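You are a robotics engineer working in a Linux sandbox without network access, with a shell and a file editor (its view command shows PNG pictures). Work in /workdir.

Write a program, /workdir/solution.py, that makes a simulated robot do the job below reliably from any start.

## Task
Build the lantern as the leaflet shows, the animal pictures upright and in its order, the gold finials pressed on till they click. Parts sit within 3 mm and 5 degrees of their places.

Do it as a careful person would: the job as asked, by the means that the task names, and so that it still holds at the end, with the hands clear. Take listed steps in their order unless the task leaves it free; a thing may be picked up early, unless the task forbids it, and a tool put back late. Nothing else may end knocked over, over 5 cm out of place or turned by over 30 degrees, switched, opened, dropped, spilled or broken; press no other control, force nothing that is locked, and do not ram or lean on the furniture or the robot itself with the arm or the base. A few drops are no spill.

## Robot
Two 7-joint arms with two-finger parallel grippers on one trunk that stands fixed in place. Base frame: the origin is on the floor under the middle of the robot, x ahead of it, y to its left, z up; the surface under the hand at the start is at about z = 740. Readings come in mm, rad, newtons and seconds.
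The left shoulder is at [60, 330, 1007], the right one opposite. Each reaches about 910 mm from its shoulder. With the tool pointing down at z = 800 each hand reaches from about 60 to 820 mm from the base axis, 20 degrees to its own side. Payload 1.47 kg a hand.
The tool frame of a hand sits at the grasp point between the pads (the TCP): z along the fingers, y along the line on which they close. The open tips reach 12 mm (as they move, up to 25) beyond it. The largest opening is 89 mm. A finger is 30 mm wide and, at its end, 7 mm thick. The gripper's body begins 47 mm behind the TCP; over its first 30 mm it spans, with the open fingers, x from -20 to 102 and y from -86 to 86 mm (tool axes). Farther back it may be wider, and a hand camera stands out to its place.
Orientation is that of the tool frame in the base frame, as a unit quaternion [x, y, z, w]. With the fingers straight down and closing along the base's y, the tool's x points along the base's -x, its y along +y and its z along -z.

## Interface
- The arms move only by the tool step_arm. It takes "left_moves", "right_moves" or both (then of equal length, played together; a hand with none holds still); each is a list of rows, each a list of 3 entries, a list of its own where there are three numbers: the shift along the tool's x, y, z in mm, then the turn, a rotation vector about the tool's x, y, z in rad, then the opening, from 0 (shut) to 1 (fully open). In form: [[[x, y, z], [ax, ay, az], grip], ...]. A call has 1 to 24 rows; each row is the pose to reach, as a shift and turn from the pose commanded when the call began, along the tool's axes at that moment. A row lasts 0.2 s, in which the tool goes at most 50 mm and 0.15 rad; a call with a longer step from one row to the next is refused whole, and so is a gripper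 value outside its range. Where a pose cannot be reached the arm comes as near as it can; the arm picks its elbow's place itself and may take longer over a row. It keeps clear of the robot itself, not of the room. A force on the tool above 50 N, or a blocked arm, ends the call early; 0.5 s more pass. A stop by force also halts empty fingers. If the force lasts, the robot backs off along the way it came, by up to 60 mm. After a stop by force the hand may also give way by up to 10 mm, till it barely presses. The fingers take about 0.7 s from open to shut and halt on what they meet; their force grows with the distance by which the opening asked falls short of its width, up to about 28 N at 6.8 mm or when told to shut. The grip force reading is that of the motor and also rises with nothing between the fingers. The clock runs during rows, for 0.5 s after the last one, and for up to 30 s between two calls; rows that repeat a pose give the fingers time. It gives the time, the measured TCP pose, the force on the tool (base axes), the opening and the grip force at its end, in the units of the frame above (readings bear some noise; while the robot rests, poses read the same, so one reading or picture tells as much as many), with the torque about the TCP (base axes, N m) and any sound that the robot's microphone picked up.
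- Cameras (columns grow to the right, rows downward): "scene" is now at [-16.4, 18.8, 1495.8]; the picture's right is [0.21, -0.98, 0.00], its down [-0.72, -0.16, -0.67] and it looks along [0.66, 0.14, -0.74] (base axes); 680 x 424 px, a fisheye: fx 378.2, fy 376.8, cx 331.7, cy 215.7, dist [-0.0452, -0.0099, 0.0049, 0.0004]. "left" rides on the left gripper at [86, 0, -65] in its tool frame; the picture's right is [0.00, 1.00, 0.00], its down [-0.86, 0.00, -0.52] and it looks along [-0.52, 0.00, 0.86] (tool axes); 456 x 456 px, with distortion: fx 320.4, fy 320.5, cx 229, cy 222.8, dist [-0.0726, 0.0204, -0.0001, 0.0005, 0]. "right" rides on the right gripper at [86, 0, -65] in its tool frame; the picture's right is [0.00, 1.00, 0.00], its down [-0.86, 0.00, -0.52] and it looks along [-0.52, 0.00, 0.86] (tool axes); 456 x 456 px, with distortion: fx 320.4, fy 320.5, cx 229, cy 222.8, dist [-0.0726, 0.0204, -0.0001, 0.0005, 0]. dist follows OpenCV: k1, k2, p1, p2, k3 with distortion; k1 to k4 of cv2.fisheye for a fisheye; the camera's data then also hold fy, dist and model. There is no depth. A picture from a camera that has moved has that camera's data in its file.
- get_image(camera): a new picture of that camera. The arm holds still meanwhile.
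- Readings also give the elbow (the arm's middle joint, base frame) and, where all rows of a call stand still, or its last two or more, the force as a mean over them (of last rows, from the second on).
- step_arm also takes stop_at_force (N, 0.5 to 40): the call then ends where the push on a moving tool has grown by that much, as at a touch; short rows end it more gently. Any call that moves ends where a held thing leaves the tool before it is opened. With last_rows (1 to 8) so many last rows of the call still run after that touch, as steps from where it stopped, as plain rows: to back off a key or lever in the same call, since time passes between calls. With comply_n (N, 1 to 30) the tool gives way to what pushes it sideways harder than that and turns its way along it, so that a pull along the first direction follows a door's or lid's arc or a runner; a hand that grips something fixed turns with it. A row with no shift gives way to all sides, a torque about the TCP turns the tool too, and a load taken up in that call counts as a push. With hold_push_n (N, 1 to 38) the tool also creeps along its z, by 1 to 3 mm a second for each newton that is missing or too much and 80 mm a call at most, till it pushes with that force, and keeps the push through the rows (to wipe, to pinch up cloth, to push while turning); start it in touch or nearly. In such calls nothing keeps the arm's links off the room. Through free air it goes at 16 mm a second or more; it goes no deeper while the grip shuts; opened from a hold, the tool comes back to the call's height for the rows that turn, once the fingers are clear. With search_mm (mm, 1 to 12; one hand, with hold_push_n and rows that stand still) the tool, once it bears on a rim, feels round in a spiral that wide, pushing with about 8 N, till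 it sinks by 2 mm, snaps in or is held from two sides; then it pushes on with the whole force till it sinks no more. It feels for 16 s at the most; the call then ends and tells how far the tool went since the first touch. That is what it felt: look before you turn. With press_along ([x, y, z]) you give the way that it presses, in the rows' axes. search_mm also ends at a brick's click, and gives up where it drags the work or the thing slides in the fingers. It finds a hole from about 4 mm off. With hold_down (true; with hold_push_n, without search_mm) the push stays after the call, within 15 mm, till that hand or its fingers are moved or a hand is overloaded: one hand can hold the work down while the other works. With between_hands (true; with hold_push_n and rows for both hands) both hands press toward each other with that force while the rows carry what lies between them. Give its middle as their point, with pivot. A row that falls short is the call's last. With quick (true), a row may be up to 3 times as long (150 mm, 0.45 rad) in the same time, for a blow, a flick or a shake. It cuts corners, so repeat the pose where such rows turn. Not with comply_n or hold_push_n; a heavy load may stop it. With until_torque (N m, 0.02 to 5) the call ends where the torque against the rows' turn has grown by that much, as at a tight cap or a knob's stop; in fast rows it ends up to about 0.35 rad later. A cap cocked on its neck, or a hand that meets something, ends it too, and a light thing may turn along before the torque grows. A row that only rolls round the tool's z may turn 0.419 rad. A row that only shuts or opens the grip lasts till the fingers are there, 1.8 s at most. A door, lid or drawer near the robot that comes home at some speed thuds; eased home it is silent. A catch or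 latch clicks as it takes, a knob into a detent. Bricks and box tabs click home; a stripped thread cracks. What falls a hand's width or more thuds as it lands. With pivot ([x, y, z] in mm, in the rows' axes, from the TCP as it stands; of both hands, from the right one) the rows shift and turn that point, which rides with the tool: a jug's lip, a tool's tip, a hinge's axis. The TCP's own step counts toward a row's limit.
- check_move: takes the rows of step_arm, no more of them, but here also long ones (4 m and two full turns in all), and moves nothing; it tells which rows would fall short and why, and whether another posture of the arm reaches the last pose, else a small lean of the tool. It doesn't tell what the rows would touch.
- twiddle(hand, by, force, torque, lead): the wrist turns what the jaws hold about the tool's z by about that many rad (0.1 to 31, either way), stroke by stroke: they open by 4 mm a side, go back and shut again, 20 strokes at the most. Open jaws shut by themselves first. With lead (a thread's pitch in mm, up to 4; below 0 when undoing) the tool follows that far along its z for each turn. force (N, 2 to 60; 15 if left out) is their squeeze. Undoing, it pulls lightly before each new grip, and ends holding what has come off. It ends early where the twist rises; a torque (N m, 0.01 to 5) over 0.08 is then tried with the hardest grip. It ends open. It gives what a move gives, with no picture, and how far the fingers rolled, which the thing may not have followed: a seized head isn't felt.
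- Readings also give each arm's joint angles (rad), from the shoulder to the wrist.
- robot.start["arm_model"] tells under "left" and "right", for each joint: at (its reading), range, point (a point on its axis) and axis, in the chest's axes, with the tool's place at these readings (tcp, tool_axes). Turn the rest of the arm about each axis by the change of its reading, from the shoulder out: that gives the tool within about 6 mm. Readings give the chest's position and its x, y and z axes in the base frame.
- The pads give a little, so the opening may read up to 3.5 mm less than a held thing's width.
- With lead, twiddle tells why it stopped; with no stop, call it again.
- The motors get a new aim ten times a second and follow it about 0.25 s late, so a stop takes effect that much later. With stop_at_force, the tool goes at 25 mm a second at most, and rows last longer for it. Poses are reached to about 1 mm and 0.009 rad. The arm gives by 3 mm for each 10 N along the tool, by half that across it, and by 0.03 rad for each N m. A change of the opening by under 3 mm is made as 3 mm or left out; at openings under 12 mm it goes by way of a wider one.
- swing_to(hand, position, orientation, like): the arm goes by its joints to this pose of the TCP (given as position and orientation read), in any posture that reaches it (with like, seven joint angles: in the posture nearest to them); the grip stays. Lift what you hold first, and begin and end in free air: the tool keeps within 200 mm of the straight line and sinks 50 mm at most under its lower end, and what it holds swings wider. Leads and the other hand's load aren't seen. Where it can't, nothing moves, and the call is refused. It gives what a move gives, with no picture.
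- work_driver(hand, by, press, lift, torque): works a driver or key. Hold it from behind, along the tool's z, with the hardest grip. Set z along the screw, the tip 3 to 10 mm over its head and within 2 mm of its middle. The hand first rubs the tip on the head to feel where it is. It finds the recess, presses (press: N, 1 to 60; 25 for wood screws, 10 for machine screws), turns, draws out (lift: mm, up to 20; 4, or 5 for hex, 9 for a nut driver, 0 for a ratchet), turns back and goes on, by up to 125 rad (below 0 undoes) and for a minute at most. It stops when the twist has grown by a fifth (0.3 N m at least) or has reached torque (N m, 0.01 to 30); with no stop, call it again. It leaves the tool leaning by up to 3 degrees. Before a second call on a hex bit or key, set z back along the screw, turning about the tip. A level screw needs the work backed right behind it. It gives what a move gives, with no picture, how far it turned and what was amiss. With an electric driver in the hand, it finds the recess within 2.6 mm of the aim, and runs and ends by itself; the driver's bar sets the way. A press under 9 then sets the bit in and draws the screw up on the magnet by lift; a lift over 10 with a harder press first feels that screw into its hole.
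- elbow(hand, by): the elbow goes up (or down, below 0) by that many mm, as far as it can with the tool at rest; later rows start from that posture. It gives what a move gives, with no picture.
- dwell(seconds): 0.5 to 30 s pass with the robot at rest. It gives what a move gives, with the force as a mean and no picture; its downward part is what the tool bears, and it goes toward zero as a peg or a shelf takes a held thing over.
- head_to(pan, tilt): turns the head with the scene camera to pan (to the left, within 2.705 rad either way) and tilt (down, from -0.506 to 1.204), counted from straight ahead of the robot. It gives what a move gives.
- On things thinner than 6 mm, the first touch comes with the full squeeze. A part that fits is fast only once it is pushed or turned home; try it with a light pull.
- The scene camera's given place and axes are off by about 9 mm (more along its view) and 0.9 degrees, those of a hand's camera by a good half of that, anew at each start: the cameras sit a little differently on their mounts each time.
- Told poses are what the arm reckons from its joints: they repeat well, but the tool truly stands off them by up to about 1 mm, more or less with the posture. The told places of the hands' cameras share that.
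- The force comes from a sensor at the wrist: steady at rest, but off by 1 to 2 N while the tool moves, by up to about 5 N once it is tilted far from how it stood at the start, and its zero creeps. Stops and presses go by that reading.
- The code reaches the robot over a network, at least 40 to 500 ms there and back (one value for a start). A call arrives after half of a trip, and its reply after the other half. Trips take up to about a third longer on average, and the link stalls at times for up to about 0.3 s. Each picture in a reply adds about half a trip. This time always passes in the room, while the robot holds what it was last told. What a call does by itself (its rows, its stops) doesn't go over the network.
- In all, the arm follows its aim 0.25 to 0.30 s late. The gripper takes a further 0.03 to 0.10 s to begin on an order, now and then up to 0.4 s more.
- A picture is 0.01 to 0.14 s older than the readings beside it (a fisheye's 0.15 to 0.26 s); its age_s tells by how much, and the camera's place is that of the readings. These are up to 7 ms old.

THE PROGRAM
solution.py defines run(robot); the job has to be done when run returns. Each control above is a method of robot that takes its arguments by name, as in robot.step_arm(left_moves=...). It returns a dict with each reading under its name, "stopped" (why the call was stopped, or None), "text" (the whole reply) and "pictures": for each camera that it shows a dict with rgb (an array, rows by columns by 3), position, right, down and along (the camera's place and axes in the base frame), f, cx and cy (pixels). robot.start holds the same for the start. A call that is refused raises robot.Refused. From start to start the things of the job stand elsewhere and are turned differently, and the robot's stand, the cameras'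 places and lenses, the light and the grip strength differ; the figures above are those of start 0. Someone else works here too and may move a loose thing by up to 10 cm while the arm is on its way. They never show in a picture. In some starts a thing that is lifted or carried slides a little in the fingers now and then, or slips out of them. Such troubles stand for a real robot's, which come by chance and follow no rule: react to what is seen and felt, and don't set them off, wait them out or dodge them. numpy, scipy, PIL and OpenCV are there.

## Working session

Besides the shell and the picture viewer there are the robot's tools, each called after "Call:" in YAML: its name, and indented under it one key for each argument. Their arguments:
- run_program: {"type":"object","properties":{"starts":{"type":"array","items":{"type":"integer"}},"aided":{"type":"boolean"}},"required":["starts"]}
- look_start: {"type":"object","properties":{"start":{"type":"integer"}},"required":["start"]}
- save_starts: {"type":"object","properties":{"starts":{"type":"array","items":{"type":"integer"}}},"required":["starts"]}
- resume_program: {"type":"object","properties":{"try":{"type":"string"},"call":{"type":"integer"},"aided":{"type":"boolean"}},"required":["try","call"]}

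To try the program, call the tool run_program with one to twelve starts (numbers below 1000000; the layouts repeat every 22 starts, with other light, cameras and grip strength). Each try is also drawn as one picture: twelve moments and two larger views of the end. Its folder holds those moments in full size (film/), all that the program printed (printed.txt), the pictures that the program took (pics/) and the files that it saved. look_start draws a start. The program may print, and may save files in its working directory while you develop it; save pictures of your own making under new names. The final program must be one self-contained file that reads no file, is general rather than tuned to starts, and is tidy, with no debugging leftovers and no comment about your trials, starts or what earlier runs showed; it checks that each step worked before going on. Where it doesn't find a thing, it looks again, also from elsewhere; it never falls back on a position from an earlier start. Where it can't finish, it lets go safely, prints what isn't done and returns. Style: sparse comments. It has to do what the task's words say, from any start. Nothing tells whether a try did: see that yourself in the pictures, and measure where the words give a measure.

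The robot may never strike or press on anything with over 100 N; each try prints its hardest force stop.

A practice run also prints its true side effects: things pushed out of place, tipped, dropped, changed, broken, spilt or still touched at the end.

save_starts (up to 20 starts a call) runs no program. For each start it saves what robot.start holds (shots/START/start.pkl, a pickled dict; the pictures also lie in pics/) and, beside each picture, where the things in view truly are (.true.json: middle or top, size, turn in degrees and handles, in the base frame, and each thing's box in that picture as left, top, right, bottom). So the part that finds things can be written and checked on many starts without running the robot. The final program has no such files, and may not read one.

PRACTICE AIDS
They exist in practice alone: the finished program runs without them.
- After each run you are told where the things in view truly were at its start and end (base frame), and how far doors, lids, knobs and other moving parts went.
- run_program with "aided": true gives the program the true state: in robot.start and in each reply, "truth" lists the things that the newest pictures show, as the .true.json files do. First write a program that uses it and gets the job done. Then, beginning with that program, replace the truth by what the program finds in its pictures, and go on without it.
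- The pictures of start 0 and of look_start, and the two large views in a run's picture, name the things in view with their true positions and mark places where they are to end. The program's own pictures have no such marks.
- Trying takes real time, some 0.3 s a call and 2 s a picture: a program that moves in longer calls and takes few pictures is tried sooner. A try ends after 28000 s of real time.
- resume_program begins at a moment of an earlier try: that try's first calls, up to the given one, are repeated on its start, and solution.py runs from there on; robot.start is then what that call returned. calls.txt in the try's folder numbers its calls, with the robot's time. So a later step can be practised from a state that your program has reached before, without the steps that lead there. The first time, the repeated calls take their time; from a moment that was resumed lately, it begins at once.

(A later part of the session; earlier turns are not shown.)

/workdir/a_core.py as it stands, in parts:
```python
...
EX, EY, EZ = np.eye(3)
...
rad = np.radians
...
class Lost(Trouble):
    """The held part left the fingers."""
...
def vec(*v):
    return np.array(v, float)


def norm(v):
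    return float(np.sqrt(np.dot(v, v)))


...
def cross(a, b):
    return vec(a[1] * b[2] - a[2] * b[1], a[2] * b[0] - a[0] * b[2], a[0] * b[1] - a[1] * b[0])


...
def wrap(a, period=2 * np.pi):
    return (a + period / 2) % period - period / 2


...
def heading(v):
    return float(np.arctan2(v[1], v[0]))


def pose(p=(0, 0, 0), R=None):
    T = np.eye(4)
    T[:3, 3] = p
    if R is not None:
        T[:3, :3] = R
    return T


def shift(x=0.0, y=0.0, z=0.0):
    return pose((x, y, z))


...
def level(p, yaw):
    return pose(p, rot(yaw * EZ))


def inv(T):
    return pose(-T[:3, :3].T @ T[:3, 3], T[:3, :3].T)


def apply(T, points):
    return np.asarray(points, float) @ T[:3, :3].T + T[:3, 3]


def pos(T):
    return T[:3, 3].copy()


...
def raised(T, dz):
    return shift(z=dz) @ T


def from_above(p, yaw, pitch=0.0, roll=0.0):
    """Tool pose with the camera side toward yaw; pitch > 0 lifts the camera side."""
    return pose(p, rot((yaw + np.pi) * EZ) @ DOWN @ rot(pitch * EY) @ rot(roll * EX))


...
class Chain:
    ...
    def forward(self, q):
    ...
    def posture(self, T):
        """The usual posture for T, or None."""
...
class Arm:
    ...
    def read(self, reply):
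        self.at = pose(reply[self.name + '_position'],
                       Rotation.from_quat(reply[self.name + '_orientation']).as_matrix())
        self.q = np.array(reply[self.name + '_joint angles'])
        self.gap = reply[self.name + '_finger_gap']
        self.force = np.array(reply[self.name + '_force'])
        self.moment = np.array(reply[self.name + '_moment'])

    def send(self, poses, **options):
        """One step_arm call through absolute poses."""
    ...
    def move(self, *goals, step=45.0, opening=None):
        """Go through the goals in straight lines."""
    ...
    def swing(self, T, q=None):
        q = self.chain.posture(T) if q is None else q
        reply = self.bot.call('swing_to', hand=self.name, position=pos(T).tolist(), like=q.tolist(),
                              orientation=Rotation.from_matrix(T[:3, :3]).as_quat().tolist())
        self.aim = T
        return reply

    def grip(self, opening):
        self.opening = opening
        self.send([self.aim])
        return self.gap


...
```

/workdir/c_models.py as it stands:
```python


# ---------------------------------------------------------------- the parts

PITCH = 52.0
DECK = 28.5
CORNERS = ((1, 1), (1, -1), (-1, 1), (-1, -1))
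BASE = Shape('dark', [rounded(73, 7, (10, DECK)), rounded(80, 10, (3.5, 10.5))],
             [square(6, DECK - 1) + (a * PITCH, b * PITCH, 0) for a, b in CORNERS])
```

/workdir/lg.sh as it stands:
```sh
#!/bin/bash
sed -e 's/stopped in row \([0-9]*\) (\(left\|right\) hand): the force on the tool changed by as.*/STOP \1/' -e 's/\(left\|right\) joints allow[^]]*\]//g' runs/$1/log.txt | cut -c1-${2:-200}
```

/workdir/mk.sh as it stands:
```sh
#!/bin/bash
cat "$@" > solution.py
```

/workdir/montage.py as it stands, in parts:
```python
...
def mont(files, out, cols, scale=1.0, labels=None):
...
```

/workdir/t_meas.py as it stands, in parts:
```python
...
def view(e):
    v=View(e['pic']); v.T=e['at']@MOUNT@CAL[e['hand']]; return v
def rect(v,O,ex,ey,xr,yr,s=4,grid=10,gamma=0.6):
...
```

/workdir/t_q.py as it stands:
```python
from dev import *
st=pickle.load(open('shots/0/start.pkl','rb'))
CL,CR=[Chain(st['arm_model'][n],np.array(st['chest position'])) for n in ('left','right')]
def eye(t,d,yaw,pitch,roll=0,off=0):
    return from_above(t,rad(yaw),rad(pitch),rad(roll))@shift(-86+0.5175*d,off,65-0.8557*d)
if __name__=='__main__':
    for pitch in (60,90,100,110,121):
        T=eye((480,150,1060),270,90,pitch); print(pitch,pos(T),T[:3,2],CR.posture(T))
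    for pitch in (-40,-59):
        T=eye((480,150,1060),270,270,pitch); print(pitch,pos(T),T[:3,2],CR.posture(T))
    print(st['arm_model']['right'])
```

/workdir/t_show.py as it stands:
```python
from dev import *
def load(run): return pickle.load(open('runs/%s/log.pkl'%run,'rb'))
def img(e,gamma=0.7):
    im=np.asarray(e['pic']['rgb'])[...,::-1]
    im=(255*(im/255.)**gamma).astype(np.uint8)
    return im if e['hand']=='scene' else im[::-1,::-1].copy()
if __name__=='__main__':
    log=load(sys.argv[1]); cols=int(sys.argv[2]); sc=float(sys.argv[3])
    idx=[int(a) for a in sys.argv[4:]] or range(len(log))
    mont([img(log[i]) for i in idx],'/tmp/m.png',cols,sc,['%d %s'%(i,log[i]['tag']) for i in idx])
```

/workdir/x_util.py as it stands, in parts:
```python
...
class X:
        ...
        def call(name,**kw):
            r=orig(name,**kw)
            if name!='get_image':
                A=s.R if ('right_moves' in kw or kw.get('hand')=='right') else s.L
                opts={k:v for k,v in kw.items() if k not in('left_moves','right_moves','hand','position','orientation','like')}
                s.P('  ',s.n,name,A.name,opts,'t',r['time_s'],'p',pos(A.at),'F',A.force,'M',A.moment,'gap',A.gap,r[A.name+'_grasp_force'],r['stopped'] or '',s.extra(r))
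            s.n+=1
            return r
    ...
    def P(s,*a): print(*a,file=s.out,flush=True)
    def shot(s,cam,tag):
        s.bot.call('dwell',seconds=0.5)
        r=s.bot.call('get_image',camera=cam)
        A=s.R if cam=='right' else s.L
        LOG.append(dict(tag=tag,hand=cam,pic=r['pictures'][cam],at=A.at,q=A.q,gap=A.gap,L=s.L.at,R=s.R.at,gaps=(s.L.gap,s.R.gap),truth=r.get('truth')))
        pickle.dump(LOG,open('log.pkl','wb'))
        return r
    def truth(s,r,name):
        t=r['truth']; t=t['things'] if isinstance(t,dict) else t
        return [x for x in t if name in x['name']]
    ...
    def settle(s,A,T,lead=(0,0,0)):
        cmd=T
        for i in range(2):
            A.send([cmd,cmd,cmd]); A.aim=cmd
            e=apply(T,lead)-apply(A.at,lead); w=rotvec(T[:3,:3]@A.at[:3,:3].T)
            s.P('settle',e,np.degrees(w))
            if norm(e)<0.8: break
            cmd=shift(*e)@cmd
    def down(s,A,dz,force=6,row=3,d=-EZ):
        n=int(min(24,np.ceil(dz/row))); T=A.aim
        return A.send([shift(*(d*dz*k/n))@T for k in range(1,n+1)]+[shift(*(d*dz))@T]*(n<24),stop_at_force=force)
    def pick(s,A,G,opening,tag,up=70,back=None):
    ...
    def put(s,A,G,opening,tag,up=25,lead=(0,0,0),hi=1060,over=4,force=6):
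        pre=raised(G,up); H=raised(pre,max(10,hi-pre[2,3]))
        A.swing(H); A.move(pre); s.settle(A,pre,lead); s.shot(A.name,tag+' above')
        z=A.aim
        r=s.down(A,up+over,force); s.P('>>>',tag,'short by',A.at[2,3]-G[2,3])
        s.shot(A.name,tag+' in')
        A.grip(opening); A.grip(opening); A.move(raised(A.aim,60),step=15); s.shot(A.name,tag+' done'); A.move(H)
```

View /tmp/m.png

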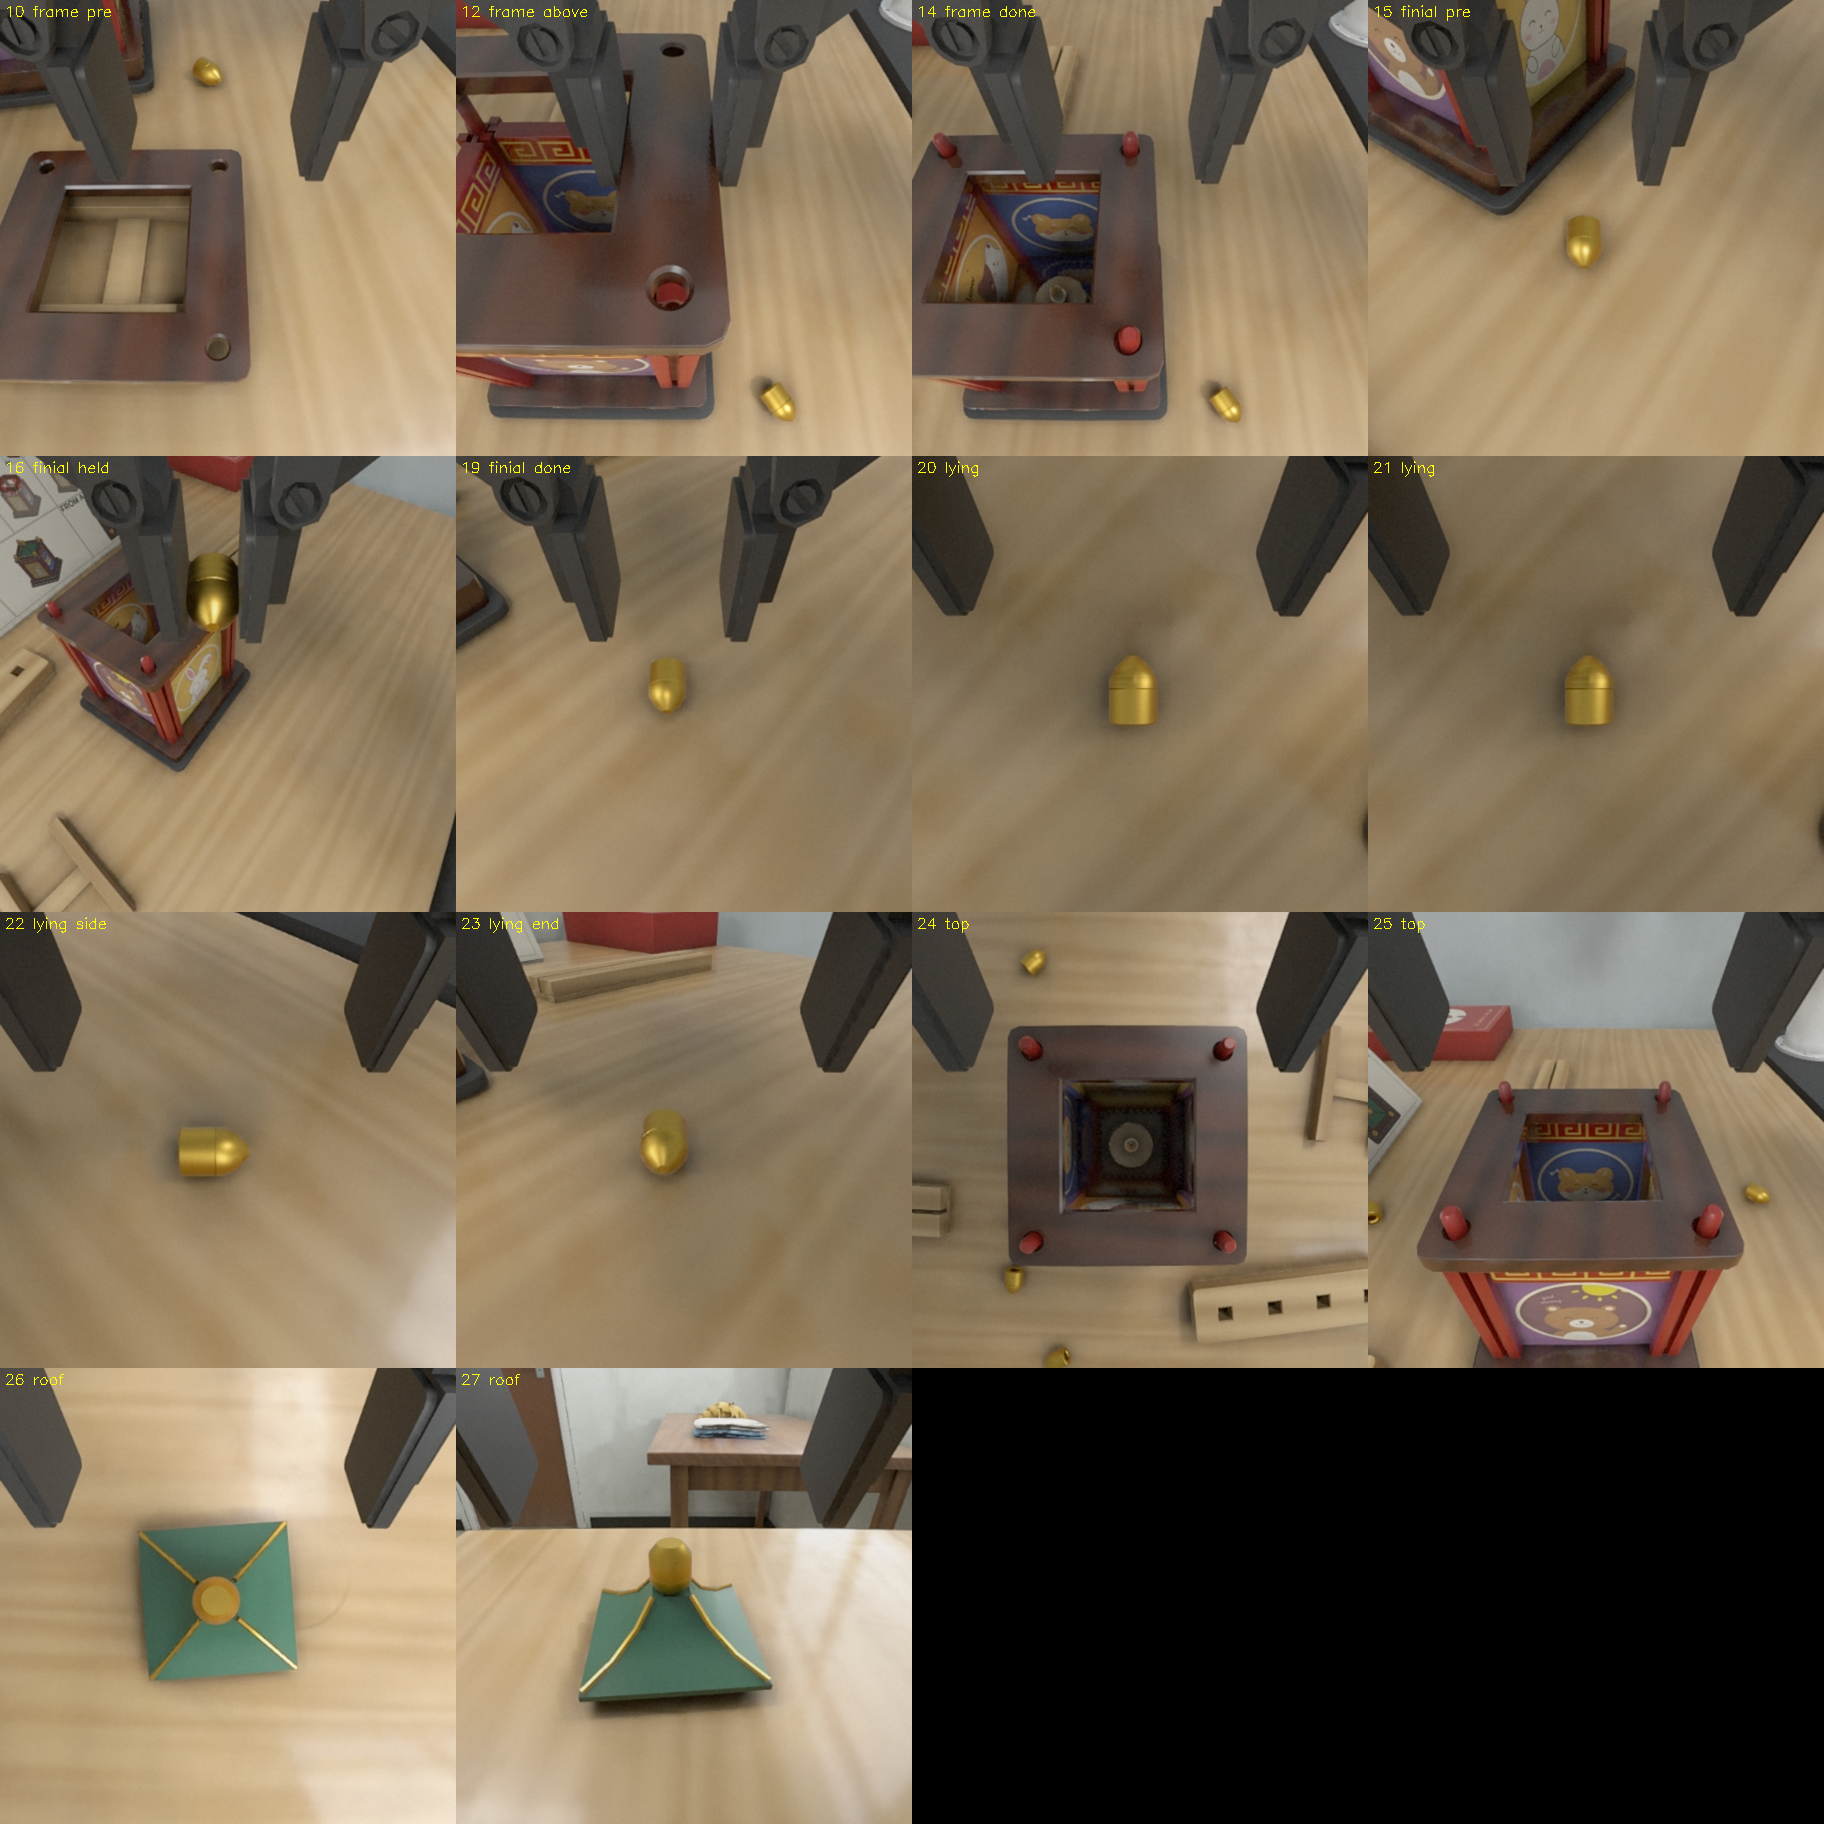

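```bash
cd /workdir && cat > t2.py <<'E'
from t_meas import *
log=load('013_start0'); l11=load('011_start0'); l12=load('012_start0'); ims=[]
a=vec(np.cos(rad(132)),np.sin(rad(132)),0); b=cross(EZ,a)
ims.append(rect(view(log[20]),vec(351,101,749),a,b,(-20,20),(-20,20),11,5))
ims.append(rect(view(log[24]),vec(540.2,200,897),EX,EY,(20,75),(20,75),8,5))
a=vec(np.cos(rad(4)),np.sin(rad(4)),0); b=cross(EZ,a)
ims.append(rect(view(log[26]),vec(396,673,752),a,b,(-50,50),(-50,50),4.4,5))
ims.append(rect(view(log[27]),vec(396,673,740),a,-EZ,(-50,50),(-80,20),4.4,5))
ims.append(rect(view(log[27]),vec(396,673,740)-42*b,a,-EZ,(-50,50),(-80,20),4.4,5))
e=l11[2]; ims.append(rect(view(e),pos(e['L'])-(0,0,60),EY,-EZ,(-40,40),(-90,10),4.4,5))
ims.append(rect(view(l12[35]),vec(350,0,762),EY,EX,(-50,50),(-50,50),4.4,5))
ims.append(rect(view(log[10]),vec(483,436,766),vec(np.cos(rad(-9)),np.sin(rad(-9)),0),vec(-np.sin(rad(-9)),np.cos(rad(-9)),0),(-75,5),(-5,75),5.5,5))
mont(ims,'/tmp/m.png',4,1)
E
python3 t2.py
cat > e6.py <<'E'
def run(robot):
    x=X(robot); L,R,P=x.L,x.R,x.P
    L.opening=89; R.opening=89
    B=vec(540.2,200,740)
    al=rad(60)
    # finial frame: z = axis, x = up while lying
    zt=vec(-np.cos(al),0,-np.sin(al)); xt=vec(np.sin(al),0,-np.cos(al))
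    g=pose(vec(-7.5,0,10)+15*xt-25*zt,np.column_stack([xt,cross(zt,xt),zt]))
    a=vec(np.cos(rad(132)),np.sin(rad(132)),0)
    F=pose(vec(351,101,749)-12.5*a,np.column_stack([EZ,cross(a,EZ),a]))
    G=F@g; P(G,L.chain.posture(G),L.chain.posture(raised(G,250)))
    L.swing(from_above((350,300,1050),rad(-48)))
    L.grip(36); L.swing(raised(G,250)); L.move(raised(G,50)); x.shot('left','pre'); P(L.q)
    x.down(L,50,5); x.shot('left','at'); L.grip(0); L.move(raised(G,30),step=10); x.shot('left','held'); L.move(raised(G,280))
    G=level(B+(-52,52,157),rad(90))@g
    L.swing(raised(G,100)); L.move(raised(G,20)); x.settle(L,raised(G,20)); x.shot('left','above')
    x.down(L,22,5,2); P('>>>',L.at[2,3]-G[2,3]); x.shot('left','in')
    L.grip(28); L.grip(28); x.shot('left','open'); L.move(raised(L.aim,50),step=10); x.shot('left','done')
    L.grip(0)
    T=from_above(B+(-52,52,157+25+25+15),rad(90)); L.move(T); x.shot('left','prepress')
    x.down(L,20,4,2); P('>>> touch',L.at[2,3]-25-897)
    r=L.send([L.aim]*5,hold_push_n=36); P(r['text'][-400:]); P('>>> pressed',L.at[2,3]-25-897)
    L.move(raised(L.aim,40)); r=x.shot('left','pressed'); P(x.truth(r,'finial'))
    L.swing(from_above((396,673,1000),rad(4)))
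    x.pick(L,from_above((396,673,808),rad(4)),45,'roof')
    x.put(L,from_above(B+(0,0,157-8+68),0),40,'roof',up=30,lead=(0,0,68),hi=1020,over=6)
    r=x.shot('left','end'); P(x.truth(r,'roof'))
E
./mk.sh a_core.py b_vision.py c_models.py x_util.py e6.py; tail -1 runs/013_start0/calls.txt
```

```text
558 826.2 s get_image
```

View /tmp/m.png

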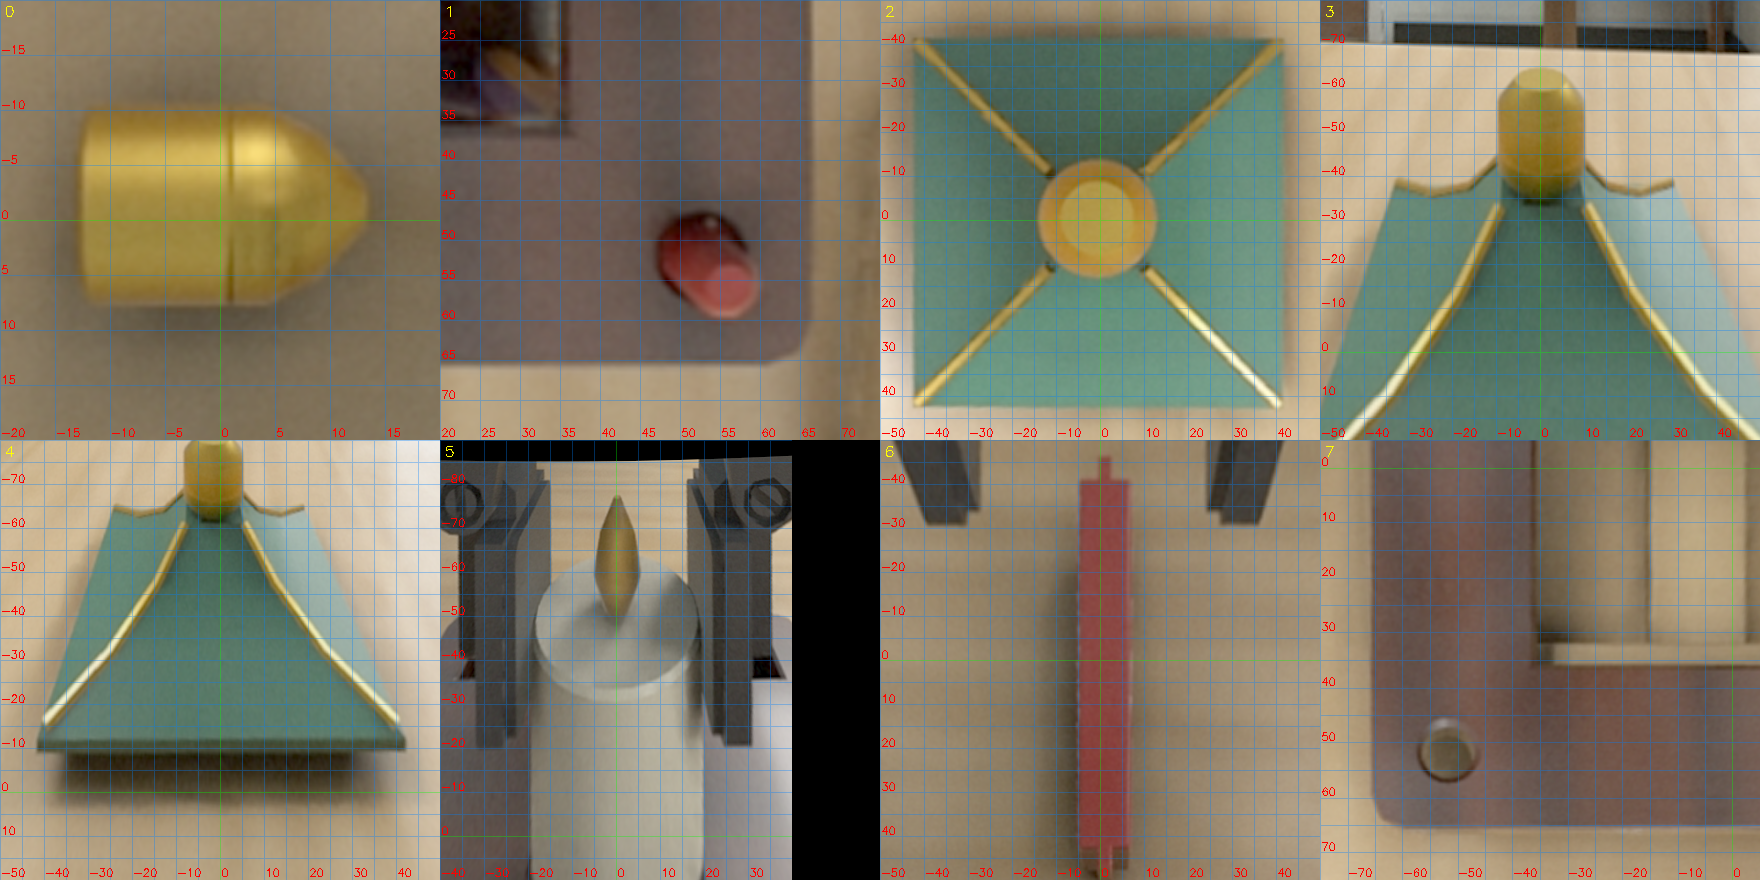

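Call:
resume_program:
  try: "013_start0"
  call: 557
  aided: true

```text
start 0: the program crashed; ended at 830 s after 3 calls; force stops 0; side effects: none; picture: runs/014_start0/film.png
truly, at the start (base frame, mm): electric candle middle [666.0, 199.0, 778.0], turned 113.0 degrees; grooved post middle [693.0, 441.0, 828.0], turned -85.0 degrees; grooved post middle [698.0, 391.0, 828.0], turned -85.0 degrees; grooved post middle [702.0, 341.0, 828.0], turned -85.0 degrees; grooved post middle [707.0, 292.0, 828.0], turned -85.0 degrees; rabbit pane middle [625.0, 685.0, 794.0], turned -79.0 degrees; fret rail middle [475.0, -93.0, 751.0], turned 3.0 degrees; dog pane middle [648.0, 567.0, 794.0], turned -79.0 degrees; fret rail middle [477.0, -202.0, 751.0], turned 171.0 degrees; cat pane middle [605.0, -45.0, 794.0], turned -93.0 degrees; fret rail middle [617.0, -308.0, 751.0], turned 125.0 degrees; bear pane middle [599.0, -165.0, 794.0], turned -93.0 degrees; fret rail middle [493.0, -8.0, 751.0], turned 175.0 degrees; top frame middle [483.0, 436.0, 761.0], turned -99.0 degrees; lantern roof middle [396.0, 673.0, 770.0], turned 4.0 degrees; gold finial middle [413.0, 271.0, 749.0], turned -57.0 degrees
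truly, at the end (base frame, mm): electric candle middle [541.0, 200.0, 788.0], turned 113.0 degrees; grooved post middle [488.0, 252.0, 830.0], turned -90.0 degrees; grooved post middle [488.0, 148.0, 830.0], turned -90.0 degrees; grooved post middle [592.0, 252.0, 830.0], turned -90.0 degrees; grooved post middle [592.0, 148.0, 830.0], turned -90.0 degrees; rabbit pane middle [488.0, 200.0, 816.0], turned -90.0 degrees; fret rail middle [541.0, 148.0, 875.0], turned 0.0 degrees; dog pane middle [540.0, 148.0, 816.0], turned 0.0 degrees; fret rail middle [592.0, 199.0, 875.0], turned -90.0 degrees; cat pane middle [592.0, 200.0, 816.0], turned -90.0 degrees; fret rail middle [541.0, 252.0, 875.0], turned 180.0 degrees; bear pane middle [541.0, 251.0, 816.0], turned 0.0 degrees; fret rail middle [489.0, 200.0, 875.0], turned -90.0 degrees; top frame middle [541.0, 200.0, 892.0], turned -90.0 degrees; lantern roof middle [396.0, 673.0, 770.0], turned 4.0 degrees; gold finial middle [351.0, 101.0, 749.0], turned 42.0 degrees
Traceback (most recent call last):
  File "solution.py", line 655, in run
    L.grip(36); L.swing(raised(G,250)); L.move(raised(G,50)); x.shot('left','pre'); P(L.q)
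                ~~~~~~~^^^^^^^^^^^^^^^
  File "solution.py", line 247, in swing
    reply = self.bot.call('swing_to', hand=self.name, position=pos(T).tolist(), like=q.tolist(),
  File "solution.py", line 592, in call
    r=orig(name,**kw)
  File "solution.py", line 265, in call
    reply = getattr(self.robot, name)(**arguments)
Refused: it found no way there; nothing moved
```

```bash
cd /workdir && ./lg.sh 014_start0; cat > t3.py <<'E'
from t_q import *
for r in (300,350,400,450,500,550):
  for z in (775,900,1025):
    for pitch in (45,60):
        T=from_above((60+r*np.cos(rad(-40)),330+r*np.sin(rad(-40)),z),rad(-45),rad(pitch))
        q=CL.posture(T)
        print(r,z,pitch,q, None if q is None else CL.forward(q)[1][[3,5]].round().tolist())
E
python3 t3.py
```

```text
[[  0.33  -0.74   0.58 343.2 ]
 [ -0.37  -0.67  -0.64 109.66]
 [  0.87   0.    -0.5  766.99]
 [  0.     0.     0.     1.  ]] [ 2.57 -1.26 -2.41  2.97 -0.3  -1.39 -1.17] [ 0.87 -1.   -0.07  3.12  0.79 -0.04 -0.84]
   1 swing_to left {} t 828.0 p [ 349.8  299.7 1050.7] F [ 0.3  1.2 -0.2] M [-0.19  0.05  0.  ] gap 88.4 0.1  
   2 step_arm left {} t 829.3 p [ 350.1  299.9 1050.6] F [0.2 1.  0. ] M [-0.17  0.04  0.  ] gap 36.0 0.1  
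300 775 45 None None
300 775 60 None None
300 900 45 None None
300 900 60 None None
300 1025 45 [ 0.63 -1.38  0.03  3.08  0.2   0.67 -0.25] [[-165.0, 492.0, 1115.0], [116.0, 284.0, 1147.0]]
300 1025 60 None None
350 775 45 [ 0.86  0.5  -0.27  3.05 -0.23 -1.2   0.06] [[192.0, 198.0, 1239.0], [170.0, 269.0, 896.0]]
350 775 60 None None
350 900 45 None None
350 900 60 None None
350 1025 45 [ 0.68 -1.03  0.01  2.98  0.2   0.41 -0.25] [[-115.0, 470.0, 1203.0], [155.0, 252.0, 1147.0]]
350 1025 60 None None
400 775 45 [ 0.75  0.46 -0.16  2.91 -0.2  -1.02  0.03] [[195.0, 214.0, 1246.0], [207.0, 236.0, 896.0]]
400 775 60 [ 0.79  0.83 -0.17  2.83 -0.16 -1.57  0.06] [[243.0, 158.0, 1166.0], [191.0, 254.0, 833.0]]
400 900 45 [ 1.13 -0.34 -0.43  3.03  0.16 -0.36 -0.29] [[56.0, 388.0, 1299.0], [191.0, 217.0, 1023.0]]
400 900 60 [ 0.94  0.04 -0.4   3.07 -0.25 -1.02  0.03] [[112.0, 293.0, 1298.0], [190.0, 252.0, 958.0]]
400 1025 45 [ 0.72 -0.75 -0.02  2.86  0.2   0.25 -0.26] [[-61.0, 436.0, 1257.0], [192.0, 219.0, 1148.0]]
400 1025 60 [ 0.93 -0.74 -0.15  3.03  0.37 -0.23 -0.43] [[-28.0, 462.0, 1259.0], [168.0, 226.0, 1089.0]]
450 775 45 [ 0.64  0.47 -0.02  2.77 -0.16 -0.88 -0.01] [[205.0, 224.0, 1244.0], [243.0, 202.0, 896.0]]
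450 775 60 [ 0.7   0.77 -0.09  2.71 -0.16 -1.39  0.01] [[248.0, 177.0, 1181.0], [227.0, 219.0, 833.0]]
450 900 45 [ 0.96 -0.13 -0.39  2.85 -0.31 -0.38  0.11] [[83.0, 332.0, 1304.0], [249.0, 208.0, 1021.0]]
450 900 60 [ 0.88  0.14 -0.31  2.91 -0.25 -0.96  0.08] [[130.0, 271.0, 1290.0], [231.0, 223.0, 958.0]]
450 1025 45 [ 0.75 -0.52 -0.04  2.72  0.22  0.16 -0.28] [[-11.0, 400.0, 1287.0], [230.0, 186.0, 1148.0]]
450 1025 60 [ 1.1  -0.5  -0.34  2.88  0.3  -0.33 -0.41] [[32.0, 424.0, 1288.0], [207.0, 195.0, 1088.0]]
500 775 45 [ 0.48  0.52  0.16  2.61 -0.09 -0.76 -0.11] [[224.0, 234.0, 1236.0], [276.0, 164.0, 896.0]]
500 775 60 [ 0.59  0.76  0.03  2.58 -0.15 -1.24 -0.05] [[258.0, 195.0, 1184.0], [262.0, 184.0, 833.0]]
500 900 45 [ 0.79  0.03 -0.25  2.66 -0.52 -0.37  0.32] [[112.0, 296.0, 1298.0], [300.0, 185.0, 1023.0]]
500 900 60 [ 0.79  0.22 -0.21  2.74 -0.25 -0.89  0.1 ] [[149.0, 256.0, 1281.0], [271.0, 192.0, 958.0]]
500 1025 45 [ 0.79 -0.32 -0.07  2.57  0.26  0.12 -0.31] [[32.0, 363.0, 1301.0], [267.0, 152.0, 1148.0]]
500 1025 60 [ 1.27 -0.31 -0.55  2.73  0.13 -0.37 -0.28] [[72.0, 384.0, 1299.0], [251.0, 170.0, 1085.0]]
550 775 45 [ 0.36  0.59  0.32  2.45  0.04 -0.65 -0.26] [[245.0, 241.0, 1222.0], [307.0, 123.0, 898.0]]
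550 775 60 [ 0.48  0.78  0.16  2.43 -0.12 -1.09 -0.14] [[272.0, 210.0, 1178.0], [296.0, 147.0, 833.0]]
550 900 45 [ 0.35  0.16  0.25  2.5  -0.35 -0.3   0.17] [[147.0, 284.0, 1288.0], [330.0, 147.0, 1022.0]]
550 900 60 [ 0.68  0.31 -0.08  2.58 -0.24 -0.8   0.1 ] [[171.0, 245.0, 1270.0], [309.0, 160.0, 958.0]]
550 1025 45 [ 0.79 -0.15 -0.06  2.4   0.32  0.11 -0.37] [[68.0, 326.0, 1305.0], [303.0, 116.0, 1149.0]]
550 1025 60 [ 1.04 -0.09 -0.47  2.54 -0.46 -0.39  0.29] [[92.0, 323.0, 1303.0], [320.0, 169.0, 1085.0]]
```

```bash
cd /workdir && python3 - <<'E'
s=open('e6.py').read()
s=s.replace("""    a=vec(np.cos(rad(132)),np.sin(rad(132)),0)
    F=pose(vec(351,101,749)-12.5*a""","""    L.swing(from_above((396,673,1000),rad(-90)))
    x.pick(L,from_above((351,100,767),rad(132)),36,'finial')
    x.put(L,from_above((380,30,767),rad(105)),36,'finial',up=15,hi=1000,over=1)
    a=vec(np.cos(rad(105)),np.sin(rad(105)),0)
    F=pose(vec(380,30,749)-12.5*a""").replace("    L.swing(from_above((350,300,1050),rad(-48)))\n","    L.swing(from_above((380,100,1000),rad(-75)))\n")
open('e6.py','w').write(s)
E
./mk.sh a_core.py b_vision.py c_models.py x_util.py e6.py
```

```text
(no output)
```

Call:
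resume_program:
  try: "013_start0"
  call: 557
  aided: true

```text
start 0: the program crashed; ended at 921 s after 63 calls; force stops 0; side effects: none; picture: runs/015_start0/film.png
truly, at the start (base frame, mm): electric candle middle [666.0, 199.0, 778.0], turned 113.0 degrees; grooved post middle [693.0, 441.0, 828.0], turned -85.0 degrees; grooved post middle [698.0, 391.0, 828.0], turned -85.0 degrees; grooved post middle [702.0, 341.0, 828.0], turned -85.0 degrees; grooved post middle [707.0, 292.0, 828.0], turned -85.0 degrees; rabbit pane middle [625.0, 685.0, 794.0], turned -79.0 degrees; fret rail middle [475.0, -93.0, 751.0], turned 3.0 degrees; dog pane middle [648.0, 567.0, 794.0], turned -79.0 degrees; fret rail middle [477.0, -202.0, 751.0], turned 171.0 degrees; cat pane middle [605.0, -45.0, 794.0], turned -93.0 degrees; fret rail middle [617.0, -308.0, 751.0], turned 125.0 degrees; bear pane middle [599.0, -165.0, 794.0], turned -93.0 degrees; fret rail middle [493.0, -8.0, 751.0], turned 175.0 degrees; top frame middle [483.0, 436.0, 761.0], turned -99.0 degrees; lantern roof middle [396.0, 673.0, 770.0], turned 4.0 degrees; gold finial middle [413.0, 271.0, 749.0], turned -57.0 degrees
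truly, at the end (base frame, mm): grooved post middle [488.0, 252.0, 830.0], turned -90.0 degrees; grooved post middle [488.0, 148.0, 830.0], turned -90.0 degrees; grooved post middle [592.0, 252.0, 830.0], turned -90.0 degrees; grooved post middle [592.0, 148.0, 830.0], turned -90.0 degrees; rabbit pane middle [488.0, 200.0, 816.0], turned -90.0 degrees; fret rail middle [540.0, 148.0, 875.0], turned 0.0 degrees; dog pane middle [541.0, 148.0, 816.0], turned 0.0 degrees; fret rail middle [592.0, 199.0, 875.0], turned -90.0 degrees; cat pane middle [592.0, 200.0, 816.0], turned -90.0 degrees; fret rail middle [541.0, 252.0, 875.0], turned -180.0 degrees; bear pane middle [541.0, 251.0, 816.0], turned 0.0 degrees; fret rail middle [488.0, 200.0, 875.0], turned -90.0 degrees; top frame middle [540.0, 200.0, 892.0], turned -90.0 degrees; lantern roof middle [396.0, 673.0, 770.0], turned 4.0 degrees; gold finial middle [488.0, 252.0, 910.0], turned 106.0 degrees; lantern plinth middle [540.0, 200.0, 754.0], turned -90.0 degrees
Traceback (most recent call last):
  File "solution.py", line 668, in run
    L.move(raised(L.aim,40)); r=x.shot('left','pressed'); P(x.truth(r,'finial'))
    ~~~~~~^^^^^^^^^^^^^^^^^^
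  File "solution.py", line 242, in move
    raise Trouble('%s arm did not get there: %s' % (
<run_path>.Trouble: left arm did not get there: 25 mm short
```

```bash
cd /workdir && ./lg.sh 015_start0 420 | tail -42 | grep -v dwell; python3 t_show.py 015_start0 4 1.0 5 6 7 8 9 10 11 12
```

```text
   29 step_arm left {} t 873.0 p [ 380.1  100.  1000.2] F [0.1 0.8 0. ] M [-0.15  0.02  0.  ] gap 35.6 0.0  
   30 swing_to left {} t 875.6 p [ 377.5   41.2 1017.5] F [ 2.7 -0.2 -0.4] M [-0.08  0.2  -0.33] gap 35.6 0.0  
   31 step_arm left {} t 877.5 p [377.4  41.5 817.3] F [ 2.5  0.  -0.7] M [-0.12  0.18 -0.33] gap 35.6 0.0  
[ 0.56  0.09 -0.09  2.69  2.08  0.84 -2.77]
   34 step_arm left {'stop_at_force': 5} t 883.3 p [377.2  41.1 767.4] F [ 2.7 -0.3 -1. ] M [-0.13  0.2  -0.34] gap 35.6 0.1  
   37 step_arm left {} t 886.2 p [377.2  41.1 767.5] F [ 2.5  0.1 -0.9] M [-0.14  0.18 -0.33] gap 17.3 27.8  
   38 step_arm left {} t 887.5 p [376.6  41.1 797.1] F [ 2.2 -0.1 -1.1] M [-0.15  0.15 -0.28] gap 17.3 27.8  
   41 step_arm left {} t 891.0 p [ 376.7   41.3 1047. ] F [ 2.5 -0.3 -1. ] M [-0.13  0.18 -0.31] gap 17.3 27.2  
   42 swing_to left {} t 895.4 p [ 487.7  270.  1021.2] F [ 1.7  0.9 -0.6] M [-0.17  0.23 -0.13] gap 17.3 27.6  
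   43 step_arm left {} t 896.6 p [488.6 270.2 941.8] F [ 2.1  0.9 -0.1] M [-0.13  0.27 -0.15] gap 17.3 28.2  
   44 step_arm left {} t 897.9 p [488.5 270.1 941.5] F [ 1.8  0.8 -0.5] M [-0.15  0.25 -0.15] gap 17.3 27.9  
settle [-0.3  -0.11 -0.35] [ 0.08 -0.08  0.02]
   47 step_arm left {'stop_at_force': 5} t 902.5 p [489.  270.3 923.5] F [1.7 1.  0. ] M [-0.14  0.26 -0.15] gap 17.3 27.8 STOP 12
>>> 2.349364905389052
   50 step_arm left {} t 905.2 p [489.1 270.3 923.5] F [ 2.2  0.7 -0.6] M [-0.14  0.29 -0.17] gap 27.5 0.2  
   51 step_arm left {} t 906.1 p [489.1 270.3 923.5] F [ 2.1  0.7 -0.5] M [-0.14  0.28 -0.16] gap 27.5 0.1  
   54 step_arm left {} t 909.4 p [488.6 270.7 973.6] F [ 1.9  0.7 -0.6] M [-0.16  0.25 -0.14] gap 27.5 0.1  
   57 step_arm left {} t 912.0 p [488.7 270.5 973.9] F [ 2.   0.8 -0.5] M [-0.15  0.26 -0.15] gap 0.0 22.6  
   58 step_arm left {} t 913.7 p [488.7 251.4 962.3] F [0.  1.1 0.1] M [-0.18  0.01  0.  ] gap 0.0 22.5  
   61 step_arm left {'stop_at_force': 4} t 918.0 p [488.6 251.8 947.9] F [0.1 1.5 0.8] M [-0.24  0.05 -0.01] gap 0.0 22.1 STOP 10
>>> touch 25.899999999999977
   62 step_arm left {'hold_push_n': 36} t 919.8 p [492.5 251.6 946.2] F [-8.   2.5 34.9] M [-0.14  0.2  -0.03] gap 0.0 22.4   | heard: snap
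ment: [0.05, -0.06, 0.01]
right_finger_gap: 30.1
right_grasp_force: 0.2
right_joint angles: [0.005, -0.475, -0.005, 2.225, 0.0, 1.389, 0.002]
right_elbow: [-27.1, -331.1, 1292.0]

chest position: [-0.5, -0.3, 1006.9]
chest axes: [[1.0, 0.0, 0.0008], [0.0, 1.0, 0.0003], [-0.0008, -0.0003, 1.0]]
head pan, tilt: [0.216, 0.833]
heard: snap
>>> pressed 24.200000000000045
   63 step_arm left {} t 920.7 p [488.2 252.3 963.4] F [ 0.8  1.5 -0.1] M [-0.23  0.12 -0.01] gap 0.0 22.4  
```

View /tmp/m.png

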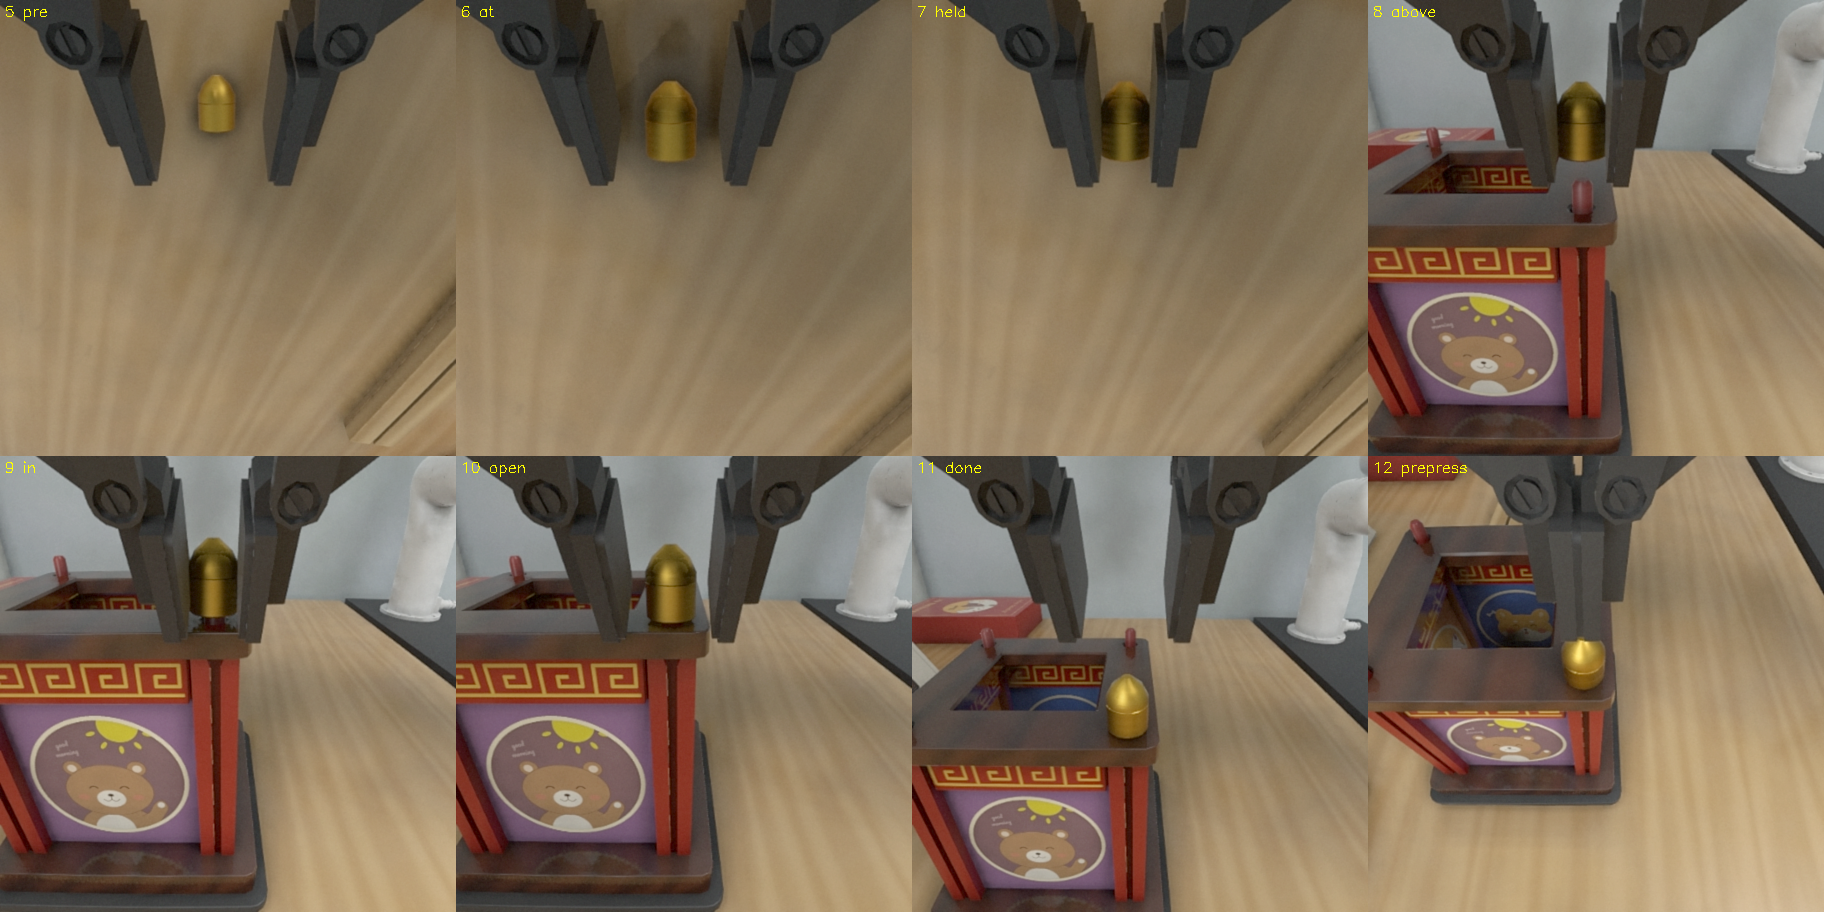

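```bash
cd /workdir
cat > e7.py <<'E'
def run(robot):
    x=X(robot); L,R,P=x.L,x.R,x.P
    things=robot.start['truth']; things=things['things'] if isinstance(things,dict) else things
    L.move(raised(L.aim,1060-L.aim[2,3]))
    R.move(raised(R.aim,1060-R.aim[2,3]))
    R.swing(from_above((420,-300,1060),rad(0)))
    def near(r,t,p):
        c=[u for u in x.truth(r,t['name'])]
        return min(c,key=lambda u:norm(np.array(u['centre'])-p)) if c else None
    def cam(): return x.bot.call('get_image',camera='left')
    for t in things+things:
        n=t['name']; c=np.array(t['centre'])
        spec={'grooved post':(54,90,15,32),'rabbit pane':(48,0,0,24),'dog pane':(48,0,0,24),'fret rail':(20,0,0,30),'electric candle':(22,0,0,60),'lantern roof':(38,0,0,45)}.get(n)
        if spec is None or np.hypot(c[0]-60,c[1]-330)>670: continue
        if n=='fret rail' and c[0]>560: continue
        def G_(t):
            yaw=rad(t['yaw']+spec[1]) if n!='electric candle' else 0
            if not spec[2]: yaw=wrap(yaw-heading(c-vec(60,330,0)),np.pi)+heading(c-vec(60,330,0))
            return from_above(np.array(t['centre'])+(0,0,spec[0]),yaw,rad(spec[2]))
        G=G_(t); hi=raised(G,1000-G[2,3]+(80 if 'post' in n else 0))
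        if L.chain.posture(hi) is None: continue
        try:
            L.grip(spec[3]); L.swing(hi); u=near(cam(),t,c)
            if u is None or norm(np.array(u['centre'])-c)>3: P('EVENT moved before',n,c,u); t['centre']=u['centre'] if u else t['centre']; continue
            L.move(raised(G,50)); u=near(cam(),t,c)
            if u is None or norm(np.array(u['centre'])-c)>3: P('EVENT moved in approach',n,c,u); L.move(hi); continue
            G=G_(u); L.move(G); L.grip(0); u0=near(cam(),t,c); rel=apply(inv(L.at),u0['centre']); gap=L.gap
            P('CARRY',n)
            def chk(tag):
                r=cam(); u=near(r,t,apply(L.at,rel))
                d=None if u is None else apply(inv(L.at),u['centre'])-rel
                if d is None or norm(d)>1.6 or abs(L.gap-gap)>1.5:
                    P('EVENT',tag,n,'d',d,'gap',gap,L.gap,u); x.shot('left',tag); x.shot('scene',tag); raise Lost(tag)
            L.move(raised(G,40),step=10); chk('lift'); L.move(hi); chk('up')
            L.swing(from_above((400,150,1080),rad(0),rad(spec[2]))); chk('swing'); L.swing(hi); chk('back')
            L.move(raised(G,30)); chk('down'); x.down(L,31,5); L.grip(spec[3]); L.grip(spec[3]); L.move(hi)
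        except Trouble as e:
            P('TROUBLE',e); x.bot.call('dwell',seconds=2); r=x.shot('scene','after'); P('AFTER',x.truth(r,n)); r=x.shot('left','after'); P('AFTER',x.truth(r,n)); return
E
./mk.sh a_core.py b_vision.py c_models.py x_util.py e7.py
```

```text
(no output)
```

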